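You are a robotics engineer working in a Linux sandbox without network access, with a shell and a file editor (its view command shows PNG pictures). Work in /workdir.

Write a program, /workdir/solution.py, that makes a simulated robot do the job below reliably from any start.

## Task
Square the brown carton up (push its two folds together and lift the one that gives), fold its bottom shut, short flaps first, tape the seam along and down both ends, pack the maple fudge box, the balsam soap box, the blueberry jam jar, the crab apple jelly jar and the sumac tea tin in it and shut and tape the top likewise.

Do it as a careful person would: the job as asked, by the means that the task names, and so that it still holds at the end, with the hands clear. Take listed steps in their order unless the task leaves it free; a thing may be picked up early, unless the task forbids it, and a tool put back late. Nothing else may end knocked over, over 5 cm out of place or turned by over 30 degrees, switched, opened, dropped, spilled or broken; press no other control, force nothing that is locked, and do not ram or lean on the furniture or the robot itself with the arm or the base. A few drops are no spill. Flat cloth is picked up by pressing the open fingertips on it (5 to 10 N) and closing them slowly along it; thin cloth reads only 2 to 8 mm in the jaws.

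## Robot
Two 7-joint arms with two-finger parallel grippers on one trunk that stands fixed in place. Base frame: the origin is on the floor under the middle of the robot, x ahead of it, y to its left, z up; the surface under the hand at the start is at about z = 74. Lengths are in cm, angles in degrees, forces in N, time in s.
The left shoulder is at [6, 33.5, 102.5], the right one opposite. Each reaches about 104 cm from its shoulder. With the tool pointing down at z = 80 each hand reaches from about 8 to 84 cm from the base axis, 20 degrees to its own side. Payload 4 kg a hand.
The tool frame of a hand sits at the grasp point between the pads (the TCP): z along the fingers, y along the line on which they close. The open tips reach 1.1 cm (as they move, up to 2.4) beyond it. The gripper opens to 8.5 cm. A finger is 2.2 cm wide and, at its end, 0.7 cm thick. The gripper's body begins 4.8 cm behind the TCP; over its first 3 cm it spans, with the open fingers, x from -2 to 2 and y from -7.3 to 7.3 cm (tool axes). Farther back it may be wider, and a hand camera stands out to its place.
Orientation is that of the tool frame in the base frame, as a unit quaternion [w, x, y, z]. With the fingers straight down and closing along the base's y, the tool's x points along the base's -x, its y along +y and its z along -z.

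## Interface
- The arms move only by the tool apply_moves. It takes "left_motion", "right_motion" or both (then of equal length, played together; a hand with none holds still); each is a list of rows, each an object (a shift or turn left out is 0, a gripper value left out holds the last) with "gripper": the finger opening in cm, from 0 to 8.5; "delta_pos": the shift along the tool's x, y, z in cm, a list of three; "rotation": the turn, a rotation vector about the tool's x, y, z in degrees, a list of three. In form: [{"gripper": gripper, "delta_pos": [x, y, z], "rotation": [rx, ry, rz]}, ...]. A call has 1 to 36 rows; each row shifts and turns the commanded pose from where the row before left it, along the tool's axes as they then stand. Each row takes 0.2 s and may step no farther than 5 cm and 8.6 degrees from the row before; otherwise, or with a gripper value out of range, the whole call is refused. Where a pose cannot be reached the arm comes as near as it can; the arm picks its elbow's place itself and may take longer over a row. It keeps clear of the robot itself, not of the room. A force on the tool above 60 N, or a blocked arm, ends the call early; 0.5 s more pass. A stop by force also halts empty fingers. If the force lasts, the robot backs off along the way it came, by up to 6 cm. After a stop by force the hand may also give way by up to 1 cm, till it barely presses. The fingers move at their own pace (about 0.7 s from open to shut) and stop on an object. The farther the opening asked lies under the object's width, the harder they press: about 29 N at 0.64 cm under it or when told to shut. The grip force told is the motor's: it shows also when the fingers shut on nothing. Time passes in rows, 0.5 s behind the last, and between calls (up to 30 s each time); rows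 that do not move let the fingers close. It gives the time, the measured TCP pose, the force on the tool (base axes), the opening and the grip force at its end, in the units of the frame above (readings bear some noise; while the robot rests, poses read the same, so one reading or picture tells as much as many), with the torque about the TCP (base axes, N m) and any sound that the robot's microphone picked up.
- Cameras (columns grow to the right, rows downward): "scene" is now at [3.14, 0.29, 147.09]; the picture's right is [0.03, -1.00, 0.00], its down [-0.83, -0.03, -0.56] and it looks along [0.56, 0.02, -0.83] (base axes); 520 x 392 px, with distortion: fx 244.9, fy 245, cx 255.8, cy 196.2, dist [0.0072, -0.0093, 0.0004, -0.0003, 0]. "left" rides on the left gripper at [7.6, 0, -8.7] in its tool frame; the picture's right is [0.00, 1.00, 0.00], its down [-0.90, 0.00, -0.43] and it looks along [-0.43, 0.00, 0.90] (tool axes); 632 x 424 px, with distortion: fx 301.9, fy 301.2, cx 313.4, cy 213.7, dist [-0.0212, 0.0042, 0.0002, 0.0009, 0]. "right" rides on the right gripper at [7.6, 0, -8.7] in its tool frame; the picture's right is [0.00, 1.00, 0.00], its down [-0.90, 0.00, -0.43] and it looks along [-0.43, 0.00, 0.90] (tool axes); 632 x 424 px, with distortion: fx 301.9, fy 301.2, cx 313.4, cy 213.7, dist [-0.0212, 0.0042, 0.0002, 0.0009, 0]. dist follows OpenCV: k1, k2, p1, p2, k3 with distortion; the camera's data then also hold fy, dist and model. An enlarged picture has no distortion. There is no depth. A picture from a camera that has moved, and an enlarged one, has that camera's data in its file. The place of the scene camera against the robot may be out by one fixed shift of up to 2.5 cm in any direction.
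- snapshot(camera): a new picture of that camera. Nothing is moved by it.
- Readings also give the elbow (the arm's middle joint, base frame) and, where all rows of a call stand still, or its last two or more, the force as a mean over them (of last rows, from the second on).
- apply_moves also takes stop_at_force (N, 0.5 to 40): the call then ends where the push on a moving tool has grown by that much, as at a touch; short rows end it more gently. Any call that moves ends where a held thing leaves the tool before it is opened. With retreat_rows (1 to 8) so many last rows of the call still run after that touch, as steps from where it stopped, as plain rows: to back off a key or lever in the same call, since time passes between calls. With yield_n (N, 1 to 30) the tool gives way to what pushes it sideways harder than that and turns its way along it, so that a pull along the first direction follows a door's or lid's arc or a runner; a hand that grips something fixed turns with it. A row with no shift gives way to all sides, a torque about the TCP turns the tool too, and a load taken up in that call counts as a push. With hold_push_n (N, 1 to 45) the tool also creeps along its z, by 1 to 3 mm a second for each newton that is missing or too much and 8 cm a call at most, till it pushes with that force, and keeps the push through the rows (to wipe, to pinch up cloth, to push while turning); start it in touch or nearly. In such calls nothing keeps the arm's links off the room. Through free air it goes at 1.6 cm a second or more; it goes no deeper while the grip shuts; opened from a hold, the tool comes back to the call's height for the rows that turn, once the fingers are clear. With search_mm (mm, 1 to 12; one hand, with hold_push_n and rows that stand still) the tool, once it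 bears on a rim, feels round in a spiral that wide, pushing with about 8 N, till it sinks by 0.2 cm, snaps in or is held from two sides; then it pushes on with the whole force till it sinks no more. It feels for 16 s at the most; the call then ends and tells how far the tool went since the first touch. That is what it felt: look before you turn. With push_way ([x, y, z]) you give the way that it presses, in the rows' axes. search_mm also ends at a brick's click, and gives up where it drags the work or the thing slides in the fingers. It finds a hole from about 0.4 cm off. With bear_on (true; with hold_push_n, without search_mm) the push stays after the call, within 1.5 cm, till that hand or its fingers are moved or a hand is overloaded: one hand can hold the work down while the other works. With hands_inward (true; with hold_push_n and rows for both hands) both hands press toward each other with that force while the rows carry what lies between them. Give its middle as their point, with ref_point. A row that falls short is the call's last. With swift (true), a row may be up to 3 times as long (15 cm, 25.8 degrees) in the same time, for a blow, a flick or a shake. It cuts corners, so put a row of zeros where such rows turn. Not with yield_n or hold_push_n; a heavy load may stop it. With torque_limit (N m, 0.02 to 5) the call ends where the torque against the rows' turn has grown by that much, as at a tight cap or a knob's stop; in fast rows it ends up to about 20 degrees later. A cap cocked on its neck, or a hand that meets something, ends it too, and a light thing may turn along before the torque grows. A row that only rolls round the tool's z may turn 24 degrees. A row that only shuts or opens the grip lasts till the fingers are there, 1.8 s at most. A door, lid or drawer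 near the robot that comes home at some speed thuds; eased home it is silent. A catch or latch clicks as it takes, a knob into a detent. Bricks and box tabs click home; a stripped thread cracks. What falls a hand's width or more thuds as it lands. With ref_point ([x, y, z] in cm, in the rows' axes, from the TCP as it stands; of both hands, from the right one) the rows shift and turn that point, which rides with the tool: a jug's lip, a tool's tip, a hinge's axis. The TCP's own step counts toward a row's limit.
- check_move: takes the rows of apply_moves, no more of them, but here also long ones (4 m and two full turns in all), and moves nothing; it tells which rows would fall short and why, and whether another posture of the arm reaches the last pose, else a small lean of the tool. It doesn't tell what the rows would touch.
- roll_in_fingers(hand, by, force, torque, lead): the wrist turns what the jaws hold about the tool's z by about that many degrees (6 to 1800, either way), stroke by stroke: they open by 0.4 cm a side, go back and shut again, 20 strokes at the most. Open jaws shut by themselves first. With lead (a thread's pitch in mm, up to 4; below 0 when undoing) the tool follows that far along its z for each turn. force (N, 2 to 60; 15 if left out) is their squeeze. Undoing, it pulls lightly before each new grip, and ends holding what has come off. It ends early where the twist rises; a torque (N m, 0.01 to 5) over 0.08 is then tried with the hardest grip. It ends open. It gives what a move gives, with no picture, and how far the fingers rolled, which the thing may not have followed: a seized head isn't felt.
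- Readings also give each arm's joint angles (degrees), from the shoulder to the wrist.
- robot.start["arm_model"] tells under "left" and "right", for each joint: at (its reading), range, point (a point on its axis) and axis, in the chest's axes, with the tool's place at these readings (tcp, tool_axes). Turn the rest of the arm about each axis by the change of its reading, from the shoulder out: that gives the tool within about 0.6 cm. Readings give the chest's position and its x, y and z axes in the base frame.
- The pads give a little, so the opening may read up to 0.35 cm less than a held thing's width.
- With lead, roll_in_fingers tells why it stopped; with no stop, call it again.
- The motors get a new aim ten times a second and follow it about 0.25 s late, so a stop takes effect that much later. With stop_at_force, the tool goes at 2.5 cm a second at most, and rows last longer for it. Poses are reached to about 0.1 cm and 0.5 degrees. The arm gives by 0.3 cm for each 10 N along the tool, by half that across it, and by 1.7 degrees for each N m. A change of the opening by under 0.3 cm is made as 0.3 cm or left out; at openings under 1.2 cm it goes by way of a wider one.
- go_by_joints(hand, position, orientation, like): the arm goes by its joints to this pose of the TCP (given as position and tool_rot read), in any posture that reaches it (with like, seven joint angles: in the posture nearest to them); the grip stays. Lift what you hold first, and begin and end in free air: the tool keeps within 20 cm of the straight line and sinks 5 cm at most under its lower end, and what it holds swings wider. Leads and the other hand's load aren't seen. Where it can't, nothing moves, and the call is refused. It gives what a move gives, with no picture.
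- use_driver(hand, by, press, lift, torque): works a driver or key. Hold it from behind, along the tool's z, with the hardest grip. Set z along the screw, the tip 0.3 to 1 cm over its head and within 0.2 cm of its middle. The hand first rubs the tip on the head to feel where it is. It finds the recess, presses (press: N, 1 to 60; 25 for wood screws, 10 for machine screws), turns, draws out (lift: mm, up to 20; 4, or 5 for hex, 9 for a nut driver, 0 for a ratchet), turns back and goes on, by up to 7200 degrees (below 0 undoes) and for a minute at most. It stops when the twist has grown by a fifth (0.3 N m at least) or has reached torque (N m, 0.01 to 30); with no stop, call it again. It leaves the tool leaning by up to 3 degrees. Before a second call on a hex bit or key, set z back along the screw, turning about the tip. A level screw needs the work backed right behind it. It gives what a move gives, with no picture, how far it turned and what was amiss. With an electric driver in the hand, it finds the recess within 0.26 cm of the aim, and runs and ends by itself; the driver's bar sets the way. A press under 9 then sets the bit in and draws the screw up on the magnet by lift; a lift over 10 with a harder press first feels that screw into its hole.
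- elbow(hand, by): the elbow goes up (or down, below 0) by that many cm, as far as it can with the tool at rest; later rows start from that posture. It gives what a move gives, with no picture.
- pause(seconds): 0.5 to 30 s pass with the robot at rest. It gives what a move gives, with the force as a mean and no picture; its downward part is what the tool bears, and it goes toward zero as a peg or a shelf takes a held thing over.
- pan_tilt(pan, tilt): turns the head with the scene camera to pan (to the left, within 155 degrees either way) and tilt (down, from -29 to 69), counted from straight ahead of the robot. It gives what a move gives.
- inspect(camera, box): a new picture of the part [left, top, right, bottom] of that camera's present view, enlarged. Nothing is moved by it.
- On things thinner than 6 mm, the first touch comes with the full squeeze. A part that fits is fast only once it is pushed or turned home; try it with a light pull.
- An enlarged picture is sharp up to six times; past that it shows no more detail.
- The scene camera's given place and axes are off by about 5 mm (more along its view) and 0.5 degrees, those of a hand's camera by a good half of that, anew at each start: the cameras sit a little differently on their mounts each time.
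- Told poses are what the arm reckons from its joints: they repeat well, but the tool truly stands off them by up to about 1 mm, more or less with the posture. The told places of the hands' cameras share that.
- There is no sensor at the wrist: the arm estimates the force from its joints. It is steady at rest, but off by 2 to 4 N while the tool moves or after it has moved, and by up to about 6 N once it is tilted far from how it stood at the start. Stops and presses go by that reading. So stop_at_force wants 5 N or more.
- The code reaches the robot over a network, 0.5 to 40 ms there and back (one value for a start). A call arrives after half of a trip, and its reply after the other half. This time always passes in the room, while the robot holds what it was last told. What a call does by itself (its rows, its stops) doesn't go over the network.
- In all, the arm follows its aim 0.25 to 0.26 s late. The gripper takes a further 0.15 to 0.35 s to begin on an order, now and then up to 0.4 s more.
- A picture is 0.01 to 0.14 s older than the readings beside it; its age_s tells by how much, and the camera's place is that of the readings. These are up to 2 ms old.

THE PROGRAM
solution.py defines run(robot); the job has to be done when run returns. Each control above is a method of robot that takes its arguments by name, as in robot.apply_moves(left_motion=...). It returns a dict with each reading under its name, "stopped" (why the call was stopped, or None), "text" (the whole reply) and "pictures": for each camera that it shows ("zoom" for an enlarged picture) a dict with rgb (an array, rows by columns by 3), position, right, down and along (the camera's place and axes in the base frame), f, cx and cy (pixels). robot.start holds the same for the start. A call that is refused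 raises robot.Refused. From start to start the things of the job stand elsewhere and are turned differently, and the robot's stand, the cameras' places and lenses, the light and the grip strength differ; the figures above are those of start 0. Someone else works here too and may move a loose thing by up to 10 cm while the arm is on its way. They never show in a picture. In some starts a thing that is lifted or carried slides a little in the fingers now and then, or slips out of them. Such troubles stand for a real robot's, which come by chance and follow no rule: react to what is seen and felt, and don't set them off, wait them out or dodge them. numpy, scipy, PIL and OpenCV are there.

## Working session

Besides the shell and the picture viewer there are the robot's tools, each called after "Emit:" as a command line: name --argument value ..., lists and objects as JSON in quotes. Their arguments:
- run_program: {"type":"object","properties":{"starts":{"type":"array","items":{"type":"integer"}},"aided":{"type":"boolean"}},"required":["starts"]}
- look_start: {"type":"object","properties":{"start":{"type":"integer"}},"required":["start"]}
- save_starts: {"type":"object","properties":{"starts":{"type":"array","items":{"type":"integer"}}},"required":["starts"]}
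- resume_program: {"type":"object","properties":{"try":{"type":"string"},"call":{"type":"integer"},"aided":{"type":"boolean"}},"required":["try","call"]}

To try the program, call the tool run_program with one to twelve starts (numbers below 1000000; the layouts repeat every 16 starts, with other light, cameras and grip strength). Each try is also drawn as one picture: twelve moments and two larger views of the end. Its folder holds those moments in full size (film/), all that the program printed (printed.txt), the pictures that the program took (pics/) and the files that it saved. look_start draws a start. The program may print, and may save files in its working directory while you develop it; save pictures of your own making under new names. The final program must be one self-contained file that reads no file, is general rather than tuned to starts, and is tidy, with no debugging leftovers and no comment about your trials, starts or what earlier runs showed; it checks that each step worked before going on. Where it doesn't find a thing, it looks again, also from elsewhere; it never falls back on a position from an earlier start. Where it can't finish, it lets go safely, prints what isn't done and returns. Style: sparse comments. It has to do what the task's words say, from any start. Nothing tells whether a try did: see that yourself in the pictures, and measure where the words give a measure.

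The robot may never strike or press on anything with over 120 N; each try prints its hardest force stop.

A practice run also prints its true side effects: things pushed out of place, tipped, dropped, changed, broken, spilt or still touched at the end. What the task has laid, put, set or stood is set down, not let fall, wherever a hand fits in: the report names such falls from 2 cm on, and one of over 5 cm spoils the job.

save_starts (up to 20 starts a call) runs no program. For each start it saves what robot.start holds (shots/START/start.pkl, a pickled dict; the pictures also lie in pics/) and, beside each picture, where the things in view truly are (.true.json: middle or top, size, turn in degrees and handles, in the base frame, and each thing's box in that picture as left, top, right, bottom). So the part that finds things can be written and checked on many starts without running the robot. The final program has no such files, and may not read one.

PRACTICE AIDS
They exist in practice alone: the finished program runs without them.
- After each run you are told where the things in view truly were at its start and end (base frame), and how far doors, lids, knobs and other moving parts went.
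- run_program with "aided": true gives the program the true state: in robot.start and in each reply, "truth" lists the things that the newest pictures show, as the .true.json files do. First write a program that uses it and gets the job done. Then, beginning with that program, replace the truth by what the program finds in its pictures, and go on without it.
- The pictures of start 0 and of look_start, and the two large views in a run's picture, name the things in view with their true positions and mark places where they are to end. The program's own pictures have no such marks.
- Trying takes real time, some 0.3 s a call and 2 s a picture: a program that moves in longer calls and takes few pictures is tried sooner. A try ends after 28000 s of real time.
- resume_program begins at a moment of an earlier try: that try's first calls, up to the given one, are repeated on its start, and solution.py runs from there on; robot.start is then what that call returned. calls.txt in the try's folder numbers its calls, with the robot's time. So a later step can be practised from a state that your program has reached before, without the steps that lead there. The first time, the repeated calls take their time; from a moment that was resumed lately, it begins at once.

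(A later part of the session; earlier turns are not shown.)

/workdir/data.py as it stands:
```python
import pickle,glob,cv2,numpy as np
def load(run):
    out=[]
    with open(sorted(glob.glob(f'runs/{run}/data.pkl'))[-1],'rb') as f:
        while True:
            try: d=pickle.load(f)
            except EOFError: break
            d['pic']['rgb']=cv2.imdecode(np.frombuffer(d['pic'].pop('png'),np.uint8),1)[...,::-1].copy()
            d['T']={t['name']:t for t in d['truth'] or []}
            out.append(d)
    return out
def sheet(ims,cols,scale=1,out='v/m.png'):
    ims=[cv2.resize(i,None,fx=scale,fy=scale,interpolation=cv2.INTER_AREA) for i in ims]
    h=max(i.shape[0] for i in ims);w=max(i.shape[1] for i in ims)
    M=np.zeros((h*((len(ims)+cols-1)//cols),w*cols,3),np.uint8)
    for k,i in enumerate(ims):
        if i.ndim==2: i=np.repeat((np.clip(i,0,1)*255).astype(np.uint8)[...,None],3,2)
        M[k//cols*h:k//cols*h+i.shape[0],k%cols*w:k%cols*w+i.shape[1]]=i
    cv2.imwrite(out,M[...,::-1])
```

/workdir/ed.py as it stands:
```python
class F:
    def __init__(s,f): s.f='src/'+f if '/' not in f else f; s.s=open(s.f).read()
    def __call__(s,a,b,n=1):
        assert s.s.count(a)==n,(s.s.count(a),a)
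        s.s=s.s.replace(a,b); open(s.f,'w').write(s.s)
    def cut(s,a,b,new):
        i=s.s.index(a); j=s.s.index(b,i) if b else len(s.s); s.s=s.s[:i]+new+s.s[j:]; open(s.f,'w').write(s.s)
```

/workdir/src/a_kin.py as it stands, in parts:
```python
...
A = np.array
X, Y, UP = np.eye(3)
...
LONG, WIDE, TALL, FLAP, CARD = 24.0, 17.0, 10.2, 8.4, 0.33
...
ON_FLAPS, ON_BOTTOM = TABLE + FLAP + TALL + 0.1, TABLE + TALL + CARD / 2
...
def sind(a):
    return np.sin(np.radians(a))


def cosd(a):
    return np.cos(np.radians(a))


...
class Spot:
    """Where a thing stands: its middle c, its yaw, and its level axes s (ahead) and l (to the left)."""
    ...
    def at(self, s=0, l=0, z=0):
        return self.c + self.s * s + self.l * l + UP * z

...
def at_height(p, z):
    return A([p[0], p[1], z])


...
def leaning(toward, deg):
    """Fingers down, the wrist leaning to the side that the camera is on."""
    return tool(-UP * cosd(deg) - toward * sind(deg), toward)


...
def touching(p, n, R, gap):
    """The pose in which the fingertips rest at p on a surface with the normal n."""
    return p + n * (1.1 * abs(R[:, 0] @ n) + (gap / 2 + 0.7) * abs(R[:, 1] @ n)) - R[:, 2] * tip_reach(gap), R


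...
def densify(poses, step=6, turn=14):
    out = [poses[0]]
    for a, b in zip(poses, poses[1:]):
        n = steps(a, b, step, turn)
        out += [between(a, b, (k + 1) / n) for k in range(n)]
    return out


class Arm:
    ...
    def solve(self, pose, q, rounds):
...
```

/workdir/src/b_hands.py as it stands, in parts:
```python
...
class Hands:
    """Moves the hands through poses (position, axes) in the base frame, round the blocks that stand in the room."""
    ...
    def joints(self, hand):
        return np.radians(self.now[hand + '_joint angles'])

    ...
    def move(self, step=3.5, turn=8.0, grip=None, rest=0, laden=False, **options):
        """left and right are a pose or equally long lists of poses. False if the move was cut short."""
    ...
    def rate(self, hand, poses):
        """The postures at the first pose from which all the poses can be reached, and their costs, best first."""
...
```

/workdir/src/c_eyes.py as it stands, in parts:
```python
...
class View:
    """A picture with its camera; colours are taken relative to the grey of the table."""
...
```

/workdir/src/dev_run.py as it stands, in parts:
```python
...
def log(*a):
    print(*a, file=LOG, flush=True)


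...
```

Emit:
run_program --starts '[32,33,37,41]' --aided true

```text
start 32: the program ran to its end; ended at 310 s after 143 calls; force stops 0; side effects: gift carton back bottom is still touched; picture: runs/046_start32/film.png
truly, at the start (base frame, cm): brown carton middle [59.2, -20.5, 74.2], turned -68.0 degrees; maple fudge box middle [45.0, 24.1, 75.7], turned 29.0 degrees; brown carton inside top [55.1, -22.2, 82.8], turned -68.0 degrees; balsam soap box middle [66.3, 4.1, 75.4], turned 119.0 degrees; blueberry jam jar middle [51.6, 7.7, 77.0], turned -66.0 degrees; crab apple jelly jar middle [38.9, 12.8, 77.0], turned 104.0 degrees; sumac tea tin middle [40.7, 0.3, 77.1], turned -105.0 degrees; brown carton left bottom flap middle [49.6, -20.6, 74.9], turned to 0.0 degrees (shut 90.0, open 0.0); brown carton front bottom flap middle [50.5, -24.0, 74.2], turned to 0.0 degrees (shut 90.0, open 0.0); brown carton left wall middle [57.9, -17.2, 74.9], turned to 2.0 degrees (shut 90.0, open 0.0); brown carton back bottom flap middle [56.8, -39.8, 75.2], turned to 0.0 degrees (shut 90.0, open 0.0); brown carton left top flap middle [66.3, -13.9, 74.9], turned to 0.0 degrees (shut 90.0, open 0.0); brown carton front top flap middle [67.9, -17.0, 74.2], turned to 0.0 degrees (shut 90.0, open 0.0)
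truly, at the end (base frame, cm): brown carton middle [46.5, -3.7, 87.6], turned -165.0 degrees; maple fudge box middle [45.0, 24.1, 75.7], turned 29.0 degrees; brown carton inside top [48.8, -12.1, 92.1], turned -165.0 degrees; balsam soap box middle [67.9, 27.1, 75.4], turned 119.0 degrees; blueberry jam jar middle [65.9, 16.0, 77.0], turned -66.0 degrees; crab apple jelly jar middle [38.9, 12.8, 77.0], turned 104.0 degrees; sumac tea tin middle [55.9, 16.9, 77.1], turned -105.0 degrees; brown carton back bottom flap middle [50.3, -20.7, 97.0], turned to -0.0 degrees (shut 90.0, open 0.0); brown carton right bottom flap middle [36.7, -15.3, 96.6], turned to -0.0 degrees (shut 90.0, open 0.0); brown carton back wall middle [50.3, -20.7, 87.6], turned to 92.3 degrees (shut 90.0, open 0.0); brown carton left bottom flap middle [56.1, -10.0, 91.3], turned to 103.8 degrees (shut 90.0, open 0.0); brown carton front bottom flap middle [46.5, -3.6, 97.0], turned to -1.5 degrees (shut 90.0, open 0.0); brown carton right wall middle [36.7, -15.3, 87.6], turned to 87.7 degrees (shut 90.0, open 0.0); brown carton left wall middle [60.2, -9.1, 87.6], turned to 87.7 degrees (shut 90.0, open 0.0); brown carton back top flap middle [50.3, -20.7, 78.3], turned to -0.1 degrees (shut 90.0, open 0.0); brown carton left top flap middle [60.2, -9.1, 78.7], turned to 0.0 degrees (shut 90.0, open 0.0)
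truly, parts that move: brown carton left bottom flap turns from 90 (shut) to 0 (open) degrees: 0 at the start, 0 to 136.1 on the way, 103.8 at the end; brown carton front bottom flap turns from 90 (shut) to 0 (open) degrees: 0 at the start, -1.7 to 0.4 on the way, -1.5 at the end; brown carton left wall turns from 90 (shut) to 0 (open) degrees: 2 at the start, 2 to 92.1 on the way, 87.7 at the end; brown carton back bottom flap turns from 90 (shut) to 0 (open) degrees: 0 at the start, -0.1 to 0 on the way, -0 at the end; brown carton left top flap turns from 90 (shut) to 0 (open) degrees: 0 at the start, 0 to 0 on the way, 0 at the end; brown carton front top flap turns from 90 (shut) to 0 (open) degrees: 0 at the start, 0 to 0.9 on the way, 0.9 at the end; brown carton back wall turns from 90 (shut) to 0 (open) degrees: 178 at the start, 87.9 to 178 on the way, 92.3 at the end; brown carton back top flap turns from 90 (shut) to 0 (open) degrees: 0 at the start, -0.3 to 0 on the way, -0.1 at the end
Stopped in step 5 shutting the bottom : a move was cut short: out of reach line 1308 call 142

start 33: the program ran to its end; ended at 163 s after 84 calls; force stops 0; side effects: none; picture: runs/046_start33/film.png
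truly, at the start (base frame, cm): brown carton middle [37.0, -24.5, 74.2], turned -90.0 degrees; maple fudge box middle [46.1, -1.5, 75.7], turned 0.0 degrees; brown carton inside top [32.5, -24.5, 82.8], turned -90.0 degrees; balsam soap box middle [27.5, 14.9, 75.4], turned 148.0 degrees; blueberry jam jar middle [20.6, -5.4, 77.0], turned -84.0 degrees; crab apple jelly jar middle [31.6, -7.5, 77.0], turned 72.0 degrees; sumac tea tin middle [53.8, -10.6, 77.1], turned -91.0 degrees; brown carton back top flap middle [46.4, -41.5, 75.2], turned to 0.0 degrees (shut 90.0, open 0.0); brown carton back wall middle [37.0, -41.5, 75.2], turned to 178.0 degrees (shut 90.0, open 0.0); red tape gun middle [38.9, -67.8, 76.9], turned 5.0 degrees; brown carton back bottom flap middle [27.6, -41.5, 75.2], turned to 0.0 degrees (shut 90.0, open 0.0); brown carton front top flap middle [46.4, -24.5, 74.2], turned to 0.0 degrees (shut 90.0, open 0.0); carton leaflet middle [77.9, -33.0, 87.3], turned -90.0 degrees; brown carton left top flap middle [46.0, -21.0, 74.9], turned to 0.0 degrees (shut 90.0, open 0.0); brown carton left wall middle [37.0, -21.0, 74.9], turned to 2.0 degrees (shut 90.0, open 0.0); brown carton front bottom flap middle [27.6, -24.5, 74.2], turned to 0.0 degrees (shut 90.0, open 0.0)
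truly, at the end (base frame, cm): brown carton middle [37.0, -24.5, 74.2], turned -90.0 degrees; maple fudge box middle [42.0, 18.1, 75.7], turned 0.0 degrees; brown carton inside top [32.5, -24.5, 82.8], turned -90.0 degrees; balsam soap box middle [27.5, 14.9, 75.4], turned 148.0 degrees; blueberry jam jar middle [20.6, -5.4, 77.0], turned -84.0 degrees; crab apple jelly jar middle [31.6, -7.5, 77.0], turned 72.0 degrees; sumac tea tin middle [65.0, 9.0, 77.1], turned -90.0 degrees; brown carton back wall middle [37.0, -41.5, 75.2], turned to 178.0 degrees (shut 90.0, open 0.0); brown carton back bottom flap middle [27.6, -41.5, 75.2], turned to 0.0 degrees (shut 90.0, open 0.0); brown carton back top flap middle [46.4, -41.5, 75.2], turned to 0.0 degrees (shut 90.0, open 0.0); red tape gun middle [38.9, -67.8, 76.9], turned 5.0 degrees; brown carton front bottom flap middle [27.6, -24.5, 74.2], turned to 0.0 degrees (shut 90.0, open 0.0); brown carton left wall middle [37.0, -21.0, 74.9], turned to 2.0 degrees (shut 90.0, open 0.0); brown carton front top flap middle [46.4, -24.5, 74.2], turned to 0.0 degrees (shut 90.0, open 0.0); brown carton left bottom flap middle [28.0, -21.0, 74.9], turned to 0.0 degrees (shut 90.0, open 0.0); brown carton left top flap middle [46.0, -21.0, 74.9], turned to 0.0 degrees (shut 90.0, open 0.0)
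truly, parts that move: brown carton back top flap turns from 90 (shut) to 0 (open) degrees: 0 at the start, 0 to 0 on the way, 0 at the end; brown carton back wall turns from 90 (shut) to 0 (open) degrees: 178 at the start, 178 to 178 on the way, 178 at the end; brown carton back bottom flap turns from 90 (shut) to 0 (open) degrees: 0 at the start, 0 to 0 on the way, 0 at the end; brown carton front top flap turns from 90 (shut) to 0 (open) degrees: 0 at the start, 0 to 0 on the way, 0 at the end; brown carton left top flap turns from 90 (shut) to 0 (open) degrees: 0 at the start, 0 to 0 on the way, 0 at the end; brown carton left wall turns from 90 (shut) to 0 (open) degrees: 2 at the start, 2 to 2 on the way, 2 at the end; brown carton front bottom flap turns from 90 (shut) to 0 (open) degrees: 0 at the start, 0 to 0 on the way, 0 at the end; brown carton left bottom flap turns from 90 (shut) to 0 (open) degrees: 0 at the start, 0 to 0 on the way, 0 at the end
Stopped in step 1 making room : the goods stay in the way line 1571 call 83

start 37: the program ran to its end; ended at 240 s after 104 calls; force stops 0; side effects: gift carton back bottom is still touched; picture: runs/046_start37/film.png
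truly, at the start (base frame, cm): brown carton middle [41.7, -10.0, 74.2], turned -83.0 degrees; maple fudge box middle [57.3, 29.1, 75.7], turned 145.0 degrees; brown carton inside top [37.3, -10.5, 82.8], turned -83.0 degrees; balsam soap box middle [64.9, -1.4, 75.4], turned -159.0 degrees; blueberry jam jar middle [41.0, 12.5, 77.0], turned 54.0 degrees; crab apple jelly jar middle [36.1, 25.8, 77.0], turned -113.0 degrees; sumac tea tin middle [57.5, 17.0, 77.1], turned -21.0 degrees; brown carton back top flap middle [53.0, -25.8, 75.2], turned to 0.0 degrees (shut 90.0, open 0.0); brown carton back wall middle [43.7, -26.9, 75.2], turned to 178.0 degrees (shut 90.0, open 0.0); brown carton front top flap middle [51.1, -8.9, 74.2], turned to 0.0 degrees (shut 90.0, open 0.0); brown carton left top flap middle [50.3, -5.5, 74.9], turned to 0.0 degrees (shut 90.0, open 0.0); brown carton back bottom flap middle [34.4, -27.9, 75.2], turned to 0.0 degrees (shut 90.0, open 0.0); brown carton left wall middle [41.3, -6.5, 74.9], turned to 2.0 degrees (shut 90.0, open 0.0); brown carton front bottom flap middle [32.4, -11.1, 74.2], turned to 0.0 degrees (shut 90.0, open 0.0); brown carton left bottom flap middle [32.4, -7.5, 74.9], turned to 0.0 degrees (shut 90.0, open 0.0); red tape gun middle [57.7, -48.1, 76.9], turned -11.0 degrees
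truly, at the end (base frame, cm): brown carton middle [46.4, -3.9, 87.6], turned -165.0 degrees; maple fudge box middle [57.3, 29.1, 75.7], turned 145.0 degrees; brown carton inside top [48.6, -12.3, 92.1], turned -165.0 degrees; balsam soap box middle [65.9, 10.0, 75.4], turned -159.0 degrees; blueberry jam jar middle [41.0, 12.5, 77.0], turned 54.0 degrees; crab apple jelly jar middle [36.1, 25.8, 77.0], turned -113.0 degrees; sumac tea tin middle [57.5, 17.0, 77.1], turned -21.0 degrees; brown carton back bottom flap middle [50.2, -20.8, 97.0], turned to 0.0 degrees (shut 90.0, open 0.0); brown carton right bottom flap middle [36.5, -15.5, 96.6], turned to -0.0 degrees (shut 90.0, open 0.0); brown carton back wall middle [50.2, -20.8, 87.6], turned to 92.3 degrees (shut 90.0, open 0.0); brown carton left bottom flap middle [56.0, -10.1, 91.3], turned to 103.4 degrees (shut 90.0, open 0.0); brown carton front bottom flap middle [46.4, -3.8, 97.0], turned to -1.4 degrees (shut 90.0, open 0.0); brown carton right wall middle [36.5, -15.5, 87.6], turned to 87.7 degrees (shut 90.0, open 0.0); brown carton left wall middle [60.1, -9.2, 87.6], turned to 87.7 degrees (shut 90.0, open 0.0); brown carton back top flap middle [50.2, -20.8, 78.3], turned to 0.0 degrees (shut 90.0, open 0.0); brown carton left top flap middle [60.1, -9.2, 78.7], turned to 0.0 degrees (shut 90.0, open 0.0)
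truly, parts that move: brown carton back top flap turns from 90 (shut) to 0 (open) degrees: 0 at the start, -0.4 to 0 on the way, 0 at the end; brown carton back wall turns from 90 (shut) to 0 (open) degrees: 178 at the start, 90.4 to 178 on the way, 92.3 at the end; brown carton front top flap turns from 90 (shut) to 0 (open) degrees: 0 at the start, 0 to 1.1 on the way, 0.8 at the end; brown carton left top flap turns from 90 (shut) to 0 (open) degrees: 0 at the start, 0 to 0 on the way, 0 at the end; brown carton back bottom flap turns from 90 (shut) to 0 (open) degrees: 0 at the start, -0.1 to 0.1 on the way, 0 at the end; brown carton left wall turns from 90 (shut) to 0 (open) degrees: 2 at the start, 2 to 89.6 on the way, 87.7 at the end; brown carton front bottom flap turns from 90 (shut) to 0 (open) degrees: 0 at the start, -2.7 to 0 on the way, -1.4 at the end; brown carton left bottom flap turns from 90 (shut) to 0 (open) degrees: 0 at the start, 0 to 133.7 on the way, 103.4 at the end
Stopped in step 5 shutting the bottom : a move was cut short: out of reach line 1308 call 103

start 41: the program ran to its end; ended at 345 s after 153 calls; force stops 0; side effects: gift carton back bottom is still touched; gift carton front bottom is still touched; gift tape gun is still touched; gift tea was dropped, not set down; picture: runs/046_start41/film.png
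truly, at the start (base frame, cm): brown carton middle [45.2, -6.0, 74.2], turned -97.0 degrees; maple fudge box middle [39.0, 21.6, 75.7], turned -175.0 degrees; brown carton inside top [40.7, -5.4, 82.8], turned -97.0 degrees; balsam soap box middle [46.8, 12.6, 75.4], turned -97.0 degrees; blueberry jam jar middle [25.6, 8.4, 77.0], turned 78.0 degrees; crab apple jelly jar middle [28.0, 23.1, 77.0], turned -141.0 degrees; sumac tea tin middle [58.6, 10.9, 77.1], turned -121.0 degrees; carton leaflet middle [71.6, -18.0, 87.3], turned -106.0 degrees; brown carton back top flap middle [52.5, -23.9, 75.2], turned to 0.0 degrees (shut 90.0, open 0.0); brown carton front top flap middle [54.5, -7.1, 74.2], turned to 0.0 degrees (shut 90.0, open 0.0); brown carton left top flap middle [54.5, -3.5, 74.9], turned to 0.0 degrees (shut 90.0, open 0.0); brown carton back wall middle [43.2, -22.8, 75.2], turned to 178.0 degrees (shut 90.0, open 0.0); brown carton left wall middle [45.6, -2.5, 74.9], turned to 2.0 degrees (shut 90.0, open 0.0); brown carton back bottom flap middle [33.9, -21.7, 75.2], turned to 0.0 degrees (shut 90.0, open 0.0); brown carton front bottom flap middle [35.8, -4.9, 74.2], turned to 0.0 degrees (shut 90.0, open 0.0); brown carton left bottom flap middle [36.6, -1.4, 74.9], turned to 0.0 degrees (shut 90.0, open 0.0)
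truly, at the end (base frame, cm): brown carton middle [36.0, -1.0, 87.8], turned -155.0 degrees; maple fudge box middle [39.0, 21.6, 75.7], turned -175.0 degrees; brown carton inside top [39.7, -8.9, 92.2], turned -155.0 degrees; balsam soap box middle [51.2, 20.1, 75.4], turned -96.0 degrees; blueberry jam jar middle [25.6, 8.4, 77.0], turned 78.0 degrees; crab apple jelly jar middle [28.0, 23.1, 77.0], turned -141.0 degrees; sumac tea tin middle [24.3, 32.0, 76.5], turned -35.0 degrees; brown carton right bottom flap middle [32.3, -12.5, 92.4], turned to 90.0 degrees (shut 90.0, open 0.0); red tape gun middle [58.9, 1.0, 104.2], turned 157.0 degrees; brown carton right wall middle [28.4, -14.2, 87.6], turned to 87.7 degrees (shut 90.0, open 0.0); brown carton back bottom flap middle [40.9, -13.1, 92.8], turned to 90.3 degrees (shut 90.0, open 0.0); brown carton front bottom flap middle [37.8, -4.9, 92.8], turned to 90.3 degrees (shut 90.0, open 0.0); brown carton back wall middle [42.8, -17.0, 87.8], turned to 92.3 degrees (shut 90.0, open 0.0); brown carton right top flap middle [28.4, -14.1, 78.6], turned to -0.0 degrees (shut 90.0, open 0.0); brown carton left bottom flap middle [46.4, -5.6, 92.5], turned to 90.0 degrees (shut 90.0, open 0.0); brown carton back top flap middle [42.8, -16.9, 78.4], turned to 0.5 degrees (shut 90.0, open 0.0)
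truly, parts that move: brown carton back top flap turns from 90 (shut) to 0 (open) degrees: 0 at the start, -0.2 to 1.7 on the way, 0.5 at the end; brown carton front top flap turns from 90 (shut) to 0 (open) degrees: 0 at the start, 0 to 1.2 on the way, 1.2 at the end; brown carton left top flap turns from 90 (shut) to 0 (open) degrees: 0 at the start, 0 to 0 on the way, 0 at the end; brown carton back wall turns from 90 (shut) to 0 (open) degrees: 178 at the start, 90.1 to 178 on the way, 92.3 at the end; brown carton left wall turns from 90 (shut) to 0 (open) degrees: 2 at the start, 2 to 89.9 on the way, 87.7 at the end; brown carton back bottom flap turns from 90 (shut) to 0 (open) degrees: 0 at the start, -0.1 to 90.3 on the way, 90.3 at the end; brown carton front bottom flap turns from 90 (shut) to 0 (open) degrees: 0 at the start, -3.3 to 90.3 on the way, 90.3 at the end; brown carton left bottom flap turns from 90 (shut) to 0 (open) degrees: 0 at the start, 0 to 134 on the way, 90 at the end
Stopped in step 6 taping the bottom : the tape does not take line 1444 call 152
```

```bash
cd /workdir && cat > lg <<'E'
#!/bin/bash
# lg RUN_START from to [width]
awk -v a=$2 -v b=$3 '{n=($1=="EYE")?$2:$1} n+0>=a && n+0<=b' runs/$1*/log.txt | sed 's/, /,/g; s/ appl / /; s/the commanded pose is now.*//; s/the held thing left the tool/LEFT/' | cut -c1-${4:-130}
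E
chmod +x lg; echo 32; ./lg 046_start32 138 142; echo 33; ./lg 046_start33 55 66 110; echo 41; ./lg 046_start41 28 75 100 | grep -v "EYE.*\(maple\|blueb\|crab\)"; ./lg 046_start41 134 152 90
```

```text
32
138 t295 shut:1305 go_b l[75.7,21.3,125.2] F[-4,-1,0] g0.0/20   [46.8,-3.7,87.7] -165/90 bbf=-0 btf=-0 fbf=-2 lbf=60 lw=87 rbf=-0 
139 t298 shut:1305 go_b l[85.3,12.6,131.4] F[-3,-1,-1] g0.0/19   [46.8,-3.7,87.6] -165/90 bbf=-0 btf=-0 fbf=-2 lbf=60 lw=86 rbf=-0
140 t302 shut:1305 go_b l[61.9,-6.6,105.1] F[-2,1,0] g0.0/19   [46.8,-3.7,87.6] -165/90 bbf=-0 btf=-0 fbf=-2 lbf=60 lw=86 rbf=-0 r
141 t306 shut:1307 l[54.0,-8.5,90.1] F[-4,-2,5] g0.0/14   [46.7,-3.7,87.6] -165/90 bbf=-0 btf=-0 fbf=-2 ftf=1 lbf=136 ltf=0 lw=87 
142 t310 shut:1308 l[35.4,-12.8,105.1] F[0,2,0] g0.0/19   left hand out of reach,approached as far as the arm can [46.5,-3.7,87.6]
33
EYE 55 good maple [42.1,18.2] -1 err [0.07,0.11,-0.0] -1.3 score 0.72
EYE 55 good balsa [27.6,15.1] -33 err [0.04,0.21,-0.0] -0.5 score 0.65
EYE 55 good blueb [20.6,-5.3] 0 err [-0.01,0.14,-0.0] 0.0 score 0.84
EYE 55 good crab  [31.5,-7.4] 0 err [-0.14,0.12,-0.0] 0.0 score 0.82
EYE 55 good sumac [65.0,9.0] 0 err [0.04,-0.0,-0.0] 0.0 score 0.81
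56 t99 pick:976 l[31.4,-7.3,94.4] F[-2,-2,0] g8.5/0   
EYE 57 good crab  None score 0.32
58 t103 find_goods:864 l[34.1,44.9,102.9] F[-1,0,0] g8.5/0   
EYE 59 good maple [42.1,18.2] -1 err [0.07,0.09,-0.0] -0.9 score 0.72
EYE 59 good balsa [27.7,15.0] -33 err [0.06,0.21,-0.0] -0.7 score 0.65
EYE 59 good blueb [20.6,-5.3] 0 err [0.01,0.12,-0.0] 0.0 score 0.84
EYE 59 good crab  [31.4,-7.4] 0 err [-0.16,0.12,-0.0] 0.0 score 0.82
EYE 59 good sumac [65.0,9.0] 0 err [0.04,-0.0,-0.0] 0.0 score 0.81
60 t108 pick:976 l[31.4,-7.6,94.3] F[-1,0,-1] g8.5/0   
EYE 61 good crab  None score 0.32
62 t111 find_goods:864 l[34.1,45.0,103.0] F[-1,-1,0] g8.5/0   
EYE 63 good maple [42.1,18.2] -1 err [0.06,0.1,-0.0] -0.8 score 0.72
EYE 63 good balsa [27.6,15.1] -32 err [0.03,0.23,-0.0] -0.5 score 0.65
EYE 63 good blueb [20.6,-5.3] 0 err [0.01,0.13,-0.0] 0.0 score 0.84
EYE 63 good crab  [31.5,-7.4] 0 err [-0.14,0.14,-0.0] 0.0 score 0.81
EYE 63 good sumac [65.0,9.0] 0 err [0.03,0.03,-0.0] 0.0 score 0.81
64 t117 pick:976 l[31.4,-7.3,94.4] F[-2,-1,0] g8.5/0   
EYE 65 good crab  None score 0.33
66 t121 find_goods:864 l[34.1,44.9,102.9] F[-2,0,0] g8.5/0   
41
28 t48 pick:976 l[47.0,12.8,93.6] F[-3,0,1] g8.5/0   
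EYE 29 good balsa [46.9,12.9] -97 err [-0.28,0.08,-0.0] 0.1 score 0.74
30 t50 pick:986 l[46.9,12.9,84.6] F[0,0,0] g6.8/0   
31 t54 pick:987 l[46.9,12.9,76.6] F[-1,-2,1] g6.8/0   
32 t56 pick:988 l[46.9,12.9,76.6] F[0,-2,1] g4.8/20   
33 t58 place:998 l[53.0,23.0,83.0] F[1,2,0] g4.3/0 stopped in row 8 (left hand): LEFT; 
34 t59 place:1004 l[53.0,23.0,83.0] F[0,2,0] g5.8/0   
35 t62 find_goods:864 l[34.0,45.0,103.0] F[1,-1,-1] g5.8/0   
EYE 36 good balsa [51.6,20.3] -97 err [-0.23,0.38,-0.0] -1.2 score 0.77
EYE 36 good sumac [58.7,11.0] 0 err [0.13,0.05,-0.0] 0.0 score 0.81
37 t66 pick:976 l[34.0,45.0,103.0] F[1,-1,-1] g8.5/0   
38 t69 pick:976 l[58.7,11.0,94.5] F[2,0,-2] g8.5/0   
EYE 39 good sumac [58.7,10.9] 0 err [0.09,0.04,-0.0] 0.0 score 0.79
40 t70 pick:986 l[58.7,11.0,85.4] F[0,1,1] g7.1/0   
41 t74 pick:987 l[58.6,11.1,77.4] F[2,0,0] g7.1/0   
42 t77 pick:988 l[58.7,10.9,77.5] F[1,0,-1] g5.0/20   
43 t79 place:998 l[63.4,14.9,81.7] F[-1,2,17] g5.0/20   
44 t80 place:1000 l[63.4,14.9,80.9] F[0,1,-3] g5.0/20 stopped in row 2 (left hand): the force on the
45 t82 find_goods:864 go_b l[51.8,31.6,92.3] F[0,-2,-1] g5.0/19   
46 t85 find_goods:864 go_b l[34.0,45.0,103.0] F[1,1,-2] g5.0/20   
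EYE 47 good balsa [51.6,20.2] -97 err [-0.2,0.39,-0.0] -1.1 score 0.77
EYE 47 good sumac None score 0.41
48 t88 goods:705 l[34.0,45.0,103.0] F[1,1,-2] g8.5/0  thud 
49 t91 goods:705 l[40.0,25.1,105.9] F[-1,2,0] g8.5/0   
EYE 50 good sumac [67.2,-8.9] 0 err [42.94,-40.92,-0.0] 0.0 score 0.52
51 t93 find_goods:864 l[34.1,44.9,103.0] F[0,1,0] g8.5/0   
EYE 52 good balsa [51.6,20.3] -97 err [-0.22,0.41,-0.0] -1.3 score 0.77
EYE 52 good sumac [24.7,32.6] 0 err [0.36,0.59,-0.0] 0.0 score 0.64
53 t99 shift_flat:1056 r[44.0,-14.6,88.4] F[0,1,1] g8.5/0   [45.2,-6.0,74.2] -97/0 bbf=0 btf=0 fbf=0
54 t101 shift_flat:1057 r[44.0,-14.6,76.7] F[1,0,2] g8.5/0   [45.2,-6.0,74.2] -97/0 bbf=0 btf=0 fbf=
55 t103 shift_flat:1058 r[44.1,-14.6,76.5] F[-1,-1,9] g8.6/0   [45.2,-6.0,74.2] -97/0 bbf=0 btf=0 fb
56 t106 shift_flat:1059 r[44.8,-9.3,76.5] F[-1,-4,7] g8.6/0   [46.0,-1.0,74.2] -97/0 bbf=0 btf=0 fbf
57 t107 shift_flat:1060 r[44.8,-9.2,80.2] F[0,0,0] g8.5/0   [46.0,-1.0,74.2] -97/0 bbf=0 btf=0 fbf=0
58 t110 shift_flat:1061 r[33.9,-45.1,103.0] F[0,0,1] g8.5/0   [46.0,-1.0,74.2] -97/0 bbf=0 btf=0 rbf
EYE 60 flat_from_above [45.0,-9.4] -7 err [-0.01,0.07,-0.0] -0.1 score 0.78
61 t118 square:1093 go_b l[41.1,28.0,96.4] F[1,-2,0] g8.5/0   [46.0,-1.0,74.2] -97/0 bbf=0 fbf=0 ftf
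62 t126 square:1093 go_b l[47.7,13.4,93.3] F[2,0,0] g8.5/0   [46.0,-1.0,74.2] -97/0 bbf=0 btf=0 fbf=
63 t127 square:1093 r[42.1,-32.3,93.6] F[1,0,0] g8.5/0   [46.0,-1.0,74.2] -97/0 btf=0 lbf=0 ltf=0 lw
EYE 65 flat [45.0,-9.3] -7 err [0.0,0.18,-0.0] -0.2 score 1.28
66 t128 square:1103 l[47.9,13.5,78.7] F[-2,-1,0] g5.0/0 r[42.1,-32.2,79.1] F[0,0,1] g5.0/0   [46.0,-
67 t130 square:1104 l[47.9,13.5,76.2] F[0,0,1] g5.0/0 r[42.1,-32.2,76.6] F[0,-1,1] g5.0/0   [46.0,-1
68 t132 square:1110 l[47.8,12.4,76.2] F[2,14,3] g5.0/0 r[42.4,-31.0,78.1] F[-1,-15,1] g5.0/1   [46.0
69 t136 square:1112 l[46.8,10.0,76.2] F[2,7,1] g5.1/1 r[42.6,-30.8,85.8] F[0,-5,0] g5.0/0   [45.3,-3
70 t139 square:1114 l[42.3,-1.4,76.3] F[0,9,0] g5.0/1 r[42.2,-29.6,93.0] F[1,-6,3] g5.0/0   [42.2,-1
71 t141 lock:1133 r[42.3,-29.6,92.9] F[0,-6,14] g5.1/4   [42.2,-15.4,74.5] -90/1 bbf=0 btf=0 lbf=0 l
72 t143 lock:1135 r[42.3,-29.6,93.0] F[0,-6,12] g5.1/3   [42.2,-15.4,74.5] -90/1 bbf=0 btf=0 lbf=0 l
73 t145 lock:1139 l[42.2,2.4,95.4] F[0,0,-1] g5.0/0   [42.2,-15.4,74.2] -90/0 bbf=0 btf=0 lbf=0 ltf=
74 t147 press:1128 l[42.2,-5.0,94.2] F[1,0,0] g5.0/0   [42.2,-15.4,74.2] -90/0 bbf=0 btf=0 lbf=0 ltf
75 t149 press:1130 l[42.2,-5.0,94.0] F[-3,0,9] g5.2/3   [42.2,-15.4,74.2] -90/0 bbf=0 btf=0 lbf=0 lt
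134 t313 take_gun:1392 r[47.4,-17.4,102.4] F[-1,-1,0] g6.5/0   [36.2,-1.0,87.6] -155/90 bb
135 t316 take_gun:1392 go_b r[42.6,-32.9,99.4] F[1,2,1] g6.5/0   [36.2,-1.0,87.6] -155/90 
136 t319 take_gun:1392 go_b r[34.3,-44.3,96.9] F[0,1,1] g6.5/0   [36.2,-1.0,87.6] -155/90 
EYE 137 gun [29.7,-45.1] 8 err [0.2,-0.12,-0.0] -0.0 score 0.71
138 t321 take_gun:1402 r[34.3,-44.4,82.8] F[-1,2,1] g6.5/0   [36.2,-1.0,87.6] -155/90 bbf=
139 t323 take_gun:1403 r[34.3,-44.4,76.8] F[0,1,1] g6.5/0   [36.2,-1.0,87.6] -155/90 bbf=9
140 t324 take_gun:1404 r[34.4,-44.4,76.8] F[0,1,3] g2.2/20   [36.2,-1.0,87.6] -155/90 bbf=
141 t328 take_gun:1406 r[34.4,-49.9,86.2] F[1,-1,-3] g2.2/20   [36.2,-1.0,87.6] -155/90 bb
142 t334 take_gun:1407 r[57.2,-0.9,113.0] F[0,-1,-6] g2.2/20   [36.2,-1.0,87.6] -155/90 bb
EYE 143 gun_in_hand None score 0.11
144 t336 tape:1440 r[57.0,-1.0,104.6] F[1,1,-3] g2.2/21   [36.2,-1.0,87.6] -155/90 bbf=90 
145 t337 feel_wall:1416 r[56.8,-1.2,104.6] F[1,1,-4] g2.2/20   [36.2,-1.0,87.6] -155/90 bb
146 t338 feel_wall:1416 r[56.5,-1.3,104.6] F[1,1,-4] g2.2/20   [36.2,-1.0,87.6] -155/90 bb
147 t339 feel_wall:1416 r[56.2,-1.3,104.6] F[2,1,-4] g2.2/21   [36.2,-1.0,87.6] -155/90 bb
148 t340 feel_wall:1416 r[55.9,-1.5,104.6] F[2,1,-5] g2.2/20   [36.2,-1.0,87.6] -155/90 bb
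149 t340 feel_wall:1416 r[55.7,-1.6,104.7] F[2,2,-4] g2.2/21   [36.2,-1.0,87.6] -155/90 bb
150 t341 feel_wall:1416 r[55.5,-1.7,104.7] F[4,1,-5] g2.2/21   [36.1,-1.0,87.7] -155/90 bb
151 t342 feel_wall:1416 r[55.2,-1.8,104.6] F[5,2,-5] g2.2/21   [36.1,-1.0,87.7] -155/90 bb
152 t345 tape:1443 r[58.8,-0.2,109.1] F[1,1,-5] g2.3/21   [36.0,-1.0,87.8] -155/90 bbf=90 
```

```bash
cd /workdir && export OMP_NUM_THREADS=1 && cat > t.py <<'E'
exec(open('vt.py').read())
D=load('046_start33'); d=[d for d in D if d['call']==57][0]; v=View(d['pic']); ims=[d['pic']['rgb'],v.tints['red']]
D=load('046_start41'); ims+=[d['pic']['rgb'] for d in D if d['call'] in (143,50,47,52)]
sheet(ims,3,0.75)
E
rm -f v/m.png; python3 t.py; sed -n '43,44p' runs/046_start41/calls.txt | cut -c1-400; grep -A1 "^44 " runs/046_start41/log.txt | cut -c1-300; ls runs/046_start41 runs/046_start41/film | head -30
```

```text
43 79.0 s apply_moves
44 80.1 s apply_moves
44 t80 place:1000 appl l[63.4,14.9,80.9] F[0,1,-3] g5.0/20 stopped in row 2 (left hand): the force on the tool changed by as much as was asked; the commanded pose now lies on the row's line, as far along as the tool got  
45 t82 find_goods:864 go_b l[51.8,31.6,92.3] F[0,-2,-1] g5.0/19   
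runs/046_start41:
calls.txt
data.pkl
film
film.png
log.txt
pics
printed.txt
solution.py
state0.pkl
state1.pkl
state2.pkl
state3.pkl
state4.pkl
state5.pkl
state6.pkl

runs/046_start41/film:
00_0s.png
01_12s.png
02_31s.png
03_41s.png
04_62s.png
05_88s.png
06_110s.png
07_141s.png
08_181s.png
09_238s.png
10_298s.png
11_345s.png
```

View /workdir/v/m.png

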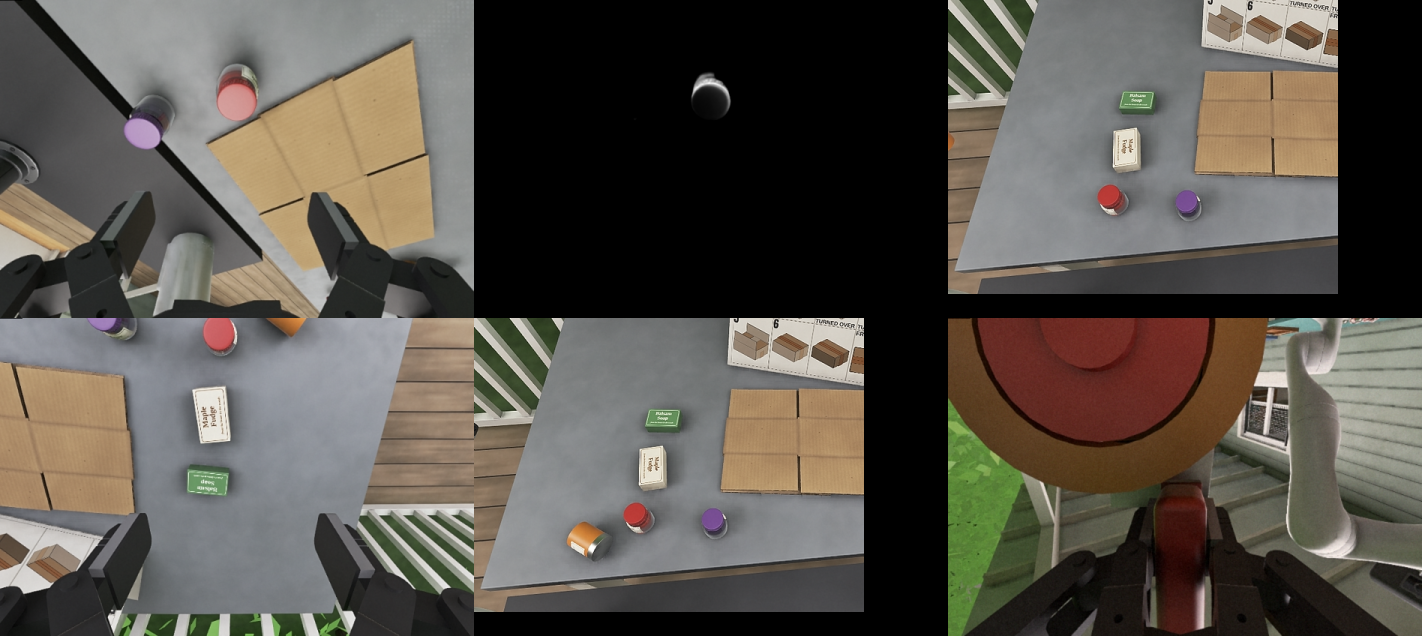

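```bash
cd /workdir
python3 - <<'E'
from ed import F
r=F('dev_run.py')
r("*[k for k in r if 'reach' in k],","*[k for k in r if 'reach' in k], *(['q%s' % np.round(r[h + '_joint angles']).astype(int).tolist() for h in hs] if name != 'apply_moves' or any('reach' in k for k in r) else []), *(['like%s' % np.round(kw['like']).astype(int).tolist()] if 'like' in kw and np.abs(A(kw['like']) - r[hs[0] + '_joint angles']).max() > 8 else []),")
E
python3 - <<'E'
import pickle
st=pickle.load(open('runs/046_start32/state5.pkl','rb'))
s=open('src/a_kin.py').read()+open('src/b_hands.py').read()+'''
def flap_axes(out, angle):
    return UP * cosd(angle) - out * sind(angle), out * cosd(angle) + UP * sind(angle)
def run(robot):
    H=Hands(robot); box=Spot([48.5,-12.2,ON_FLAPS],15)
    def short_flap(end):
        R, poses = leaning(-box.s, 10 + 10 * end), []
        for angle in np.linspace(-15, 138, 11):
            along, n = flap_axes(end * box.s, angle)
            poses.append(touching(box.at(end * LONG / 2, 2.2, -0.4) + along * 6.8 + n * CARD, n, R, 0))
        high = box.c[2] + FLAP + 4
        return [(at_height(poses[0][0], high), R)] + poses + [(at_height(poses[-1][0], high), R)]
    far,near=short_flap(1),short_flap(-1); q=H.joints('left')[None]; print(np.degrees(q).round())
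    print('best',[(np.degrees(a).round().tolist(),round(c,1)) for a,c in zip(*H.rate('left',far+near))][:3])
    for p in [far[6],far[-2],far[-1],(box.at(0, 4.5, FLAP + 4), leaning(-box.s, 10)),near[0]]:
        for x in densify([H.aim['left'],p],2,4): q,ok=H.arm['left'].solve(x,q,8)
        r=H.move(left=p); print(r,np.degrees(H.joints('left')).round(),np.degrees(q).round(),ok,p[0].round(1))
    print(H.now['text'][:600])
'''
open('solution.py','w').write(s)
E
```

```text
(no output)
```

Emit:
resume_program --try "046_start32" --call 140

```text
start 32: the program ran to its end; ended at 310 s after 5 calls; force stops 0; side effects: gift carton back bottom is still touched; picture: runs/047_start32/film.png
truly, at the start (base frame, cm): brown carton middle [59.2, -20.5, 74.2], turned -68.0 degrees; maple fudge box middle [45.0, 24.1, 75.7], turned 29.0 degrees; brown carton inside top [55.1, -22.2, 82.8], turned -68.0 degrees; balsam soap box middle [66.3, 4.1, 75.4], turned 119.0 degrees; blueberry jam jar middle [51.6, 7.7, 77.0], turned -66.0 degrees; crab apple jelly jar middle [38.9, 12.8, 77.0], turned 104.0 degrees; sumac tea tin middle [40.7, 0.3, 77.1], turned -105.0 degrees; brown carton left bottom flap middle [49.6, -20.6, 74.9], turned to 0.0 degrees (shut 90.0, open 0.0); brown carton front bottom flap middle [50.5, -24.0, 74.2], turned to 0.0 degrees (shut 90.0, open 0.0); brown carton left wall middle [57.9, -17.2, 74.9], turned to 2.0 degrees (shut 90.0, open 0.0); brown carton back bottom flap middle [56.8, -39.8, 75.2], turned to 0.0 degrees (shut 90.0, open 0.0); brown carton left top flap middle [66.3, -13.9, 74.9], turned to 0.0 degrees (shut 90.0, open 0.0); brown carton front top flap middle [67.9, -17.0, 74.2], turned to 0.0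 degrees (shut 90.0, open 0.0)
truly, at the end (base frame, cm): brown carton middle [46.5, -3.7, 87.6], turned -165.0 degrees; maple fudge box middle [45.0, 24.1, 75.7], turned 29.0 degrees; brown carton inside top [48.7, -12.1, 92.1], turned -165.0 degrees; balsam soap box middle [67.9, 27.1, 75.4], turned 119.0 degrees; blueberry jam jar middle [65.9, 16.0, 77.0], turned -66.0 degrees; crab apple jelly jar middle [38.9, 12.8, 77.0], turned 104.0 degrees; sumac tea tin middle [55.9, 16.9, 77.1], turned -105.0 degrees; brown carton back bottom flap middle [50.4, -20.7, 97.0], turned to -0.0 degrees (shut 90.0, open 0.0); brown carton right bottom flap middle [36.7, -15.3, 96.6], turned to -0.0 degrees (shut 90.0, open 0.0); brown carton back wall middle [50.4, -20.7, 87.6], turned to 92.3 degrees (shut 90.0, open 0.0); brown carton left bottom flap middle [56.0, -10.0, 92.0], turned to 93.7 degrees (shut 90.0, open 0.0); brown carton front bottom flap middle [46.5, -3.6, 97.0], turned to -1.3 degrees (shut 90.0, open 0.0); brown carton right wall middle [36.7, -15.3, 87.6], turned to 87.7 degrees (shut 90.0, open 0.0); brown carton left wall middle [60.2, -9.1, 87.6], turned to 87.7 degrees (shut 90.0, open 0.0); brown carton back top flap middle [50.4, -20.7, 78.3], turned to -0.2 degrees (shut 90.0, open 0.0); brown carton left top flap middle [60.2, -9.1, 78.7], turned to 0.0 degrees (shut 90.0, open 0.0)
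truly, parts that move: brown carton left bottom flap turns from 90 (shut) to 0 (open) degrees: 0 at the start, 0 to 131.9 on the way, 93.7 at the end; brown carton front bottom flap turns from 90 (shut) to 0 (open) degrees: 0 at the start, -1.8 to 0.4 on the way, -1.3 at the end; brown carton left wall turns from 90 (shut) to 0 (open) degrees: 2 at the start, 2 to 92.1 on the way, 87.7 at the end; brown carton back bottom flap turns from 90 (shut) to 0 (open) degrees: 0 at the start, -0.2 to 0 on the way, -0 at the end; brown carton left top flap turns from 90 (shut) to 0 (open) degrees: 0 at the start, 0 to 0 on the way, 0 at the end; brown carton front top flap turns from 90 (shut) to 0 (open) degrees: 0 at the start, 0 to 0.9 on the way, 0.6 at the end; brown carton back wall turns from 90 (shut) to 0 (open) degrees: 178 at the start, 87.9 to 178 on the way, 92.3 at the end; brown carton back top flap turns from 90 (shut) to 0 (open) degrees: 0 at the start, -0.3 to 0 on the way, -0.2 at the end
[[  33.   51.  -36.   36. -135.  -90.  -66.]]
best [([30.0, 52.0, -46.0, 37.0, -126.0, -93.0, -70.0], np.float64(0.6)), ([29.0, 54.0, -54.0, 37.0, -119.0, -95.0, -71.0], np.float64(0.6)), ([33.0, 50.0, -36.0, 37.0, -135.0, -90.0, -67.0], np.float64(0.6))]
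True [  34.   44.  -35.   61. -136.  -78.  -84.] [[  34.   45.  -36.   61. -135.  -78.  -84.]] [ True] [53.5 -8.6 98.8]
True [  34.   49.  -33.   70. -133.  -67.  -90.] [[  33.   49.  -34.   70. -132.  -68.  -91.]] [ True] [53.7 -8.5 90. ]
True [  35.   43.  -36.   52. -137.  -86.  -78.] [[  35.   43.  -37.   52. -136.  -87.  -79.]] [ True] [ 53.7  -8.5 105.1]
True [  32.   40.  -40.   56. -146.  -89.  -79.] [[  32.   40.  -41.   56. -145.  -89.  -80.]] [ True] [ 47.3  -7.9 105.1]
False [  30.   57.  -91.   58. -117. -108. -107.] [[  40.   39.  -45.   59. -153.  -91.  -92.]] [ True] [ 33.3 -14.  105.1]
time_s: 309.8
left_position: [36.21, -12.74, 105.09]
left_tool_rot: [0.018, -0.131, 0.991, 0.003]
left_force: [0.2, 0.8, 1.1]
left_torque: [-0.24, 0.09, 0.14]
left_finger_gap: 0.0
left_grip_force: 19.6
left_joint angles: [29.8, 56.8, -91.0, 58.2, -116.6, -108.2, -107.3]
left_elbow: [36.79, 16.71, 126.02]
left hand out of reach, approached as far as the arm can: row 5 (row 5: the arm would meet the other arm; short by 3.1 cm and 2.0 degrees)
right_position: [50.71, -20.56, 97.65]
right_tool_rot: [0.0, 0.991, 0.131, 0.003]
right_force: [0.6, -0.6, -0.7]
right_torque: [0.17, 0.15, 0.05]
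right_fin
```

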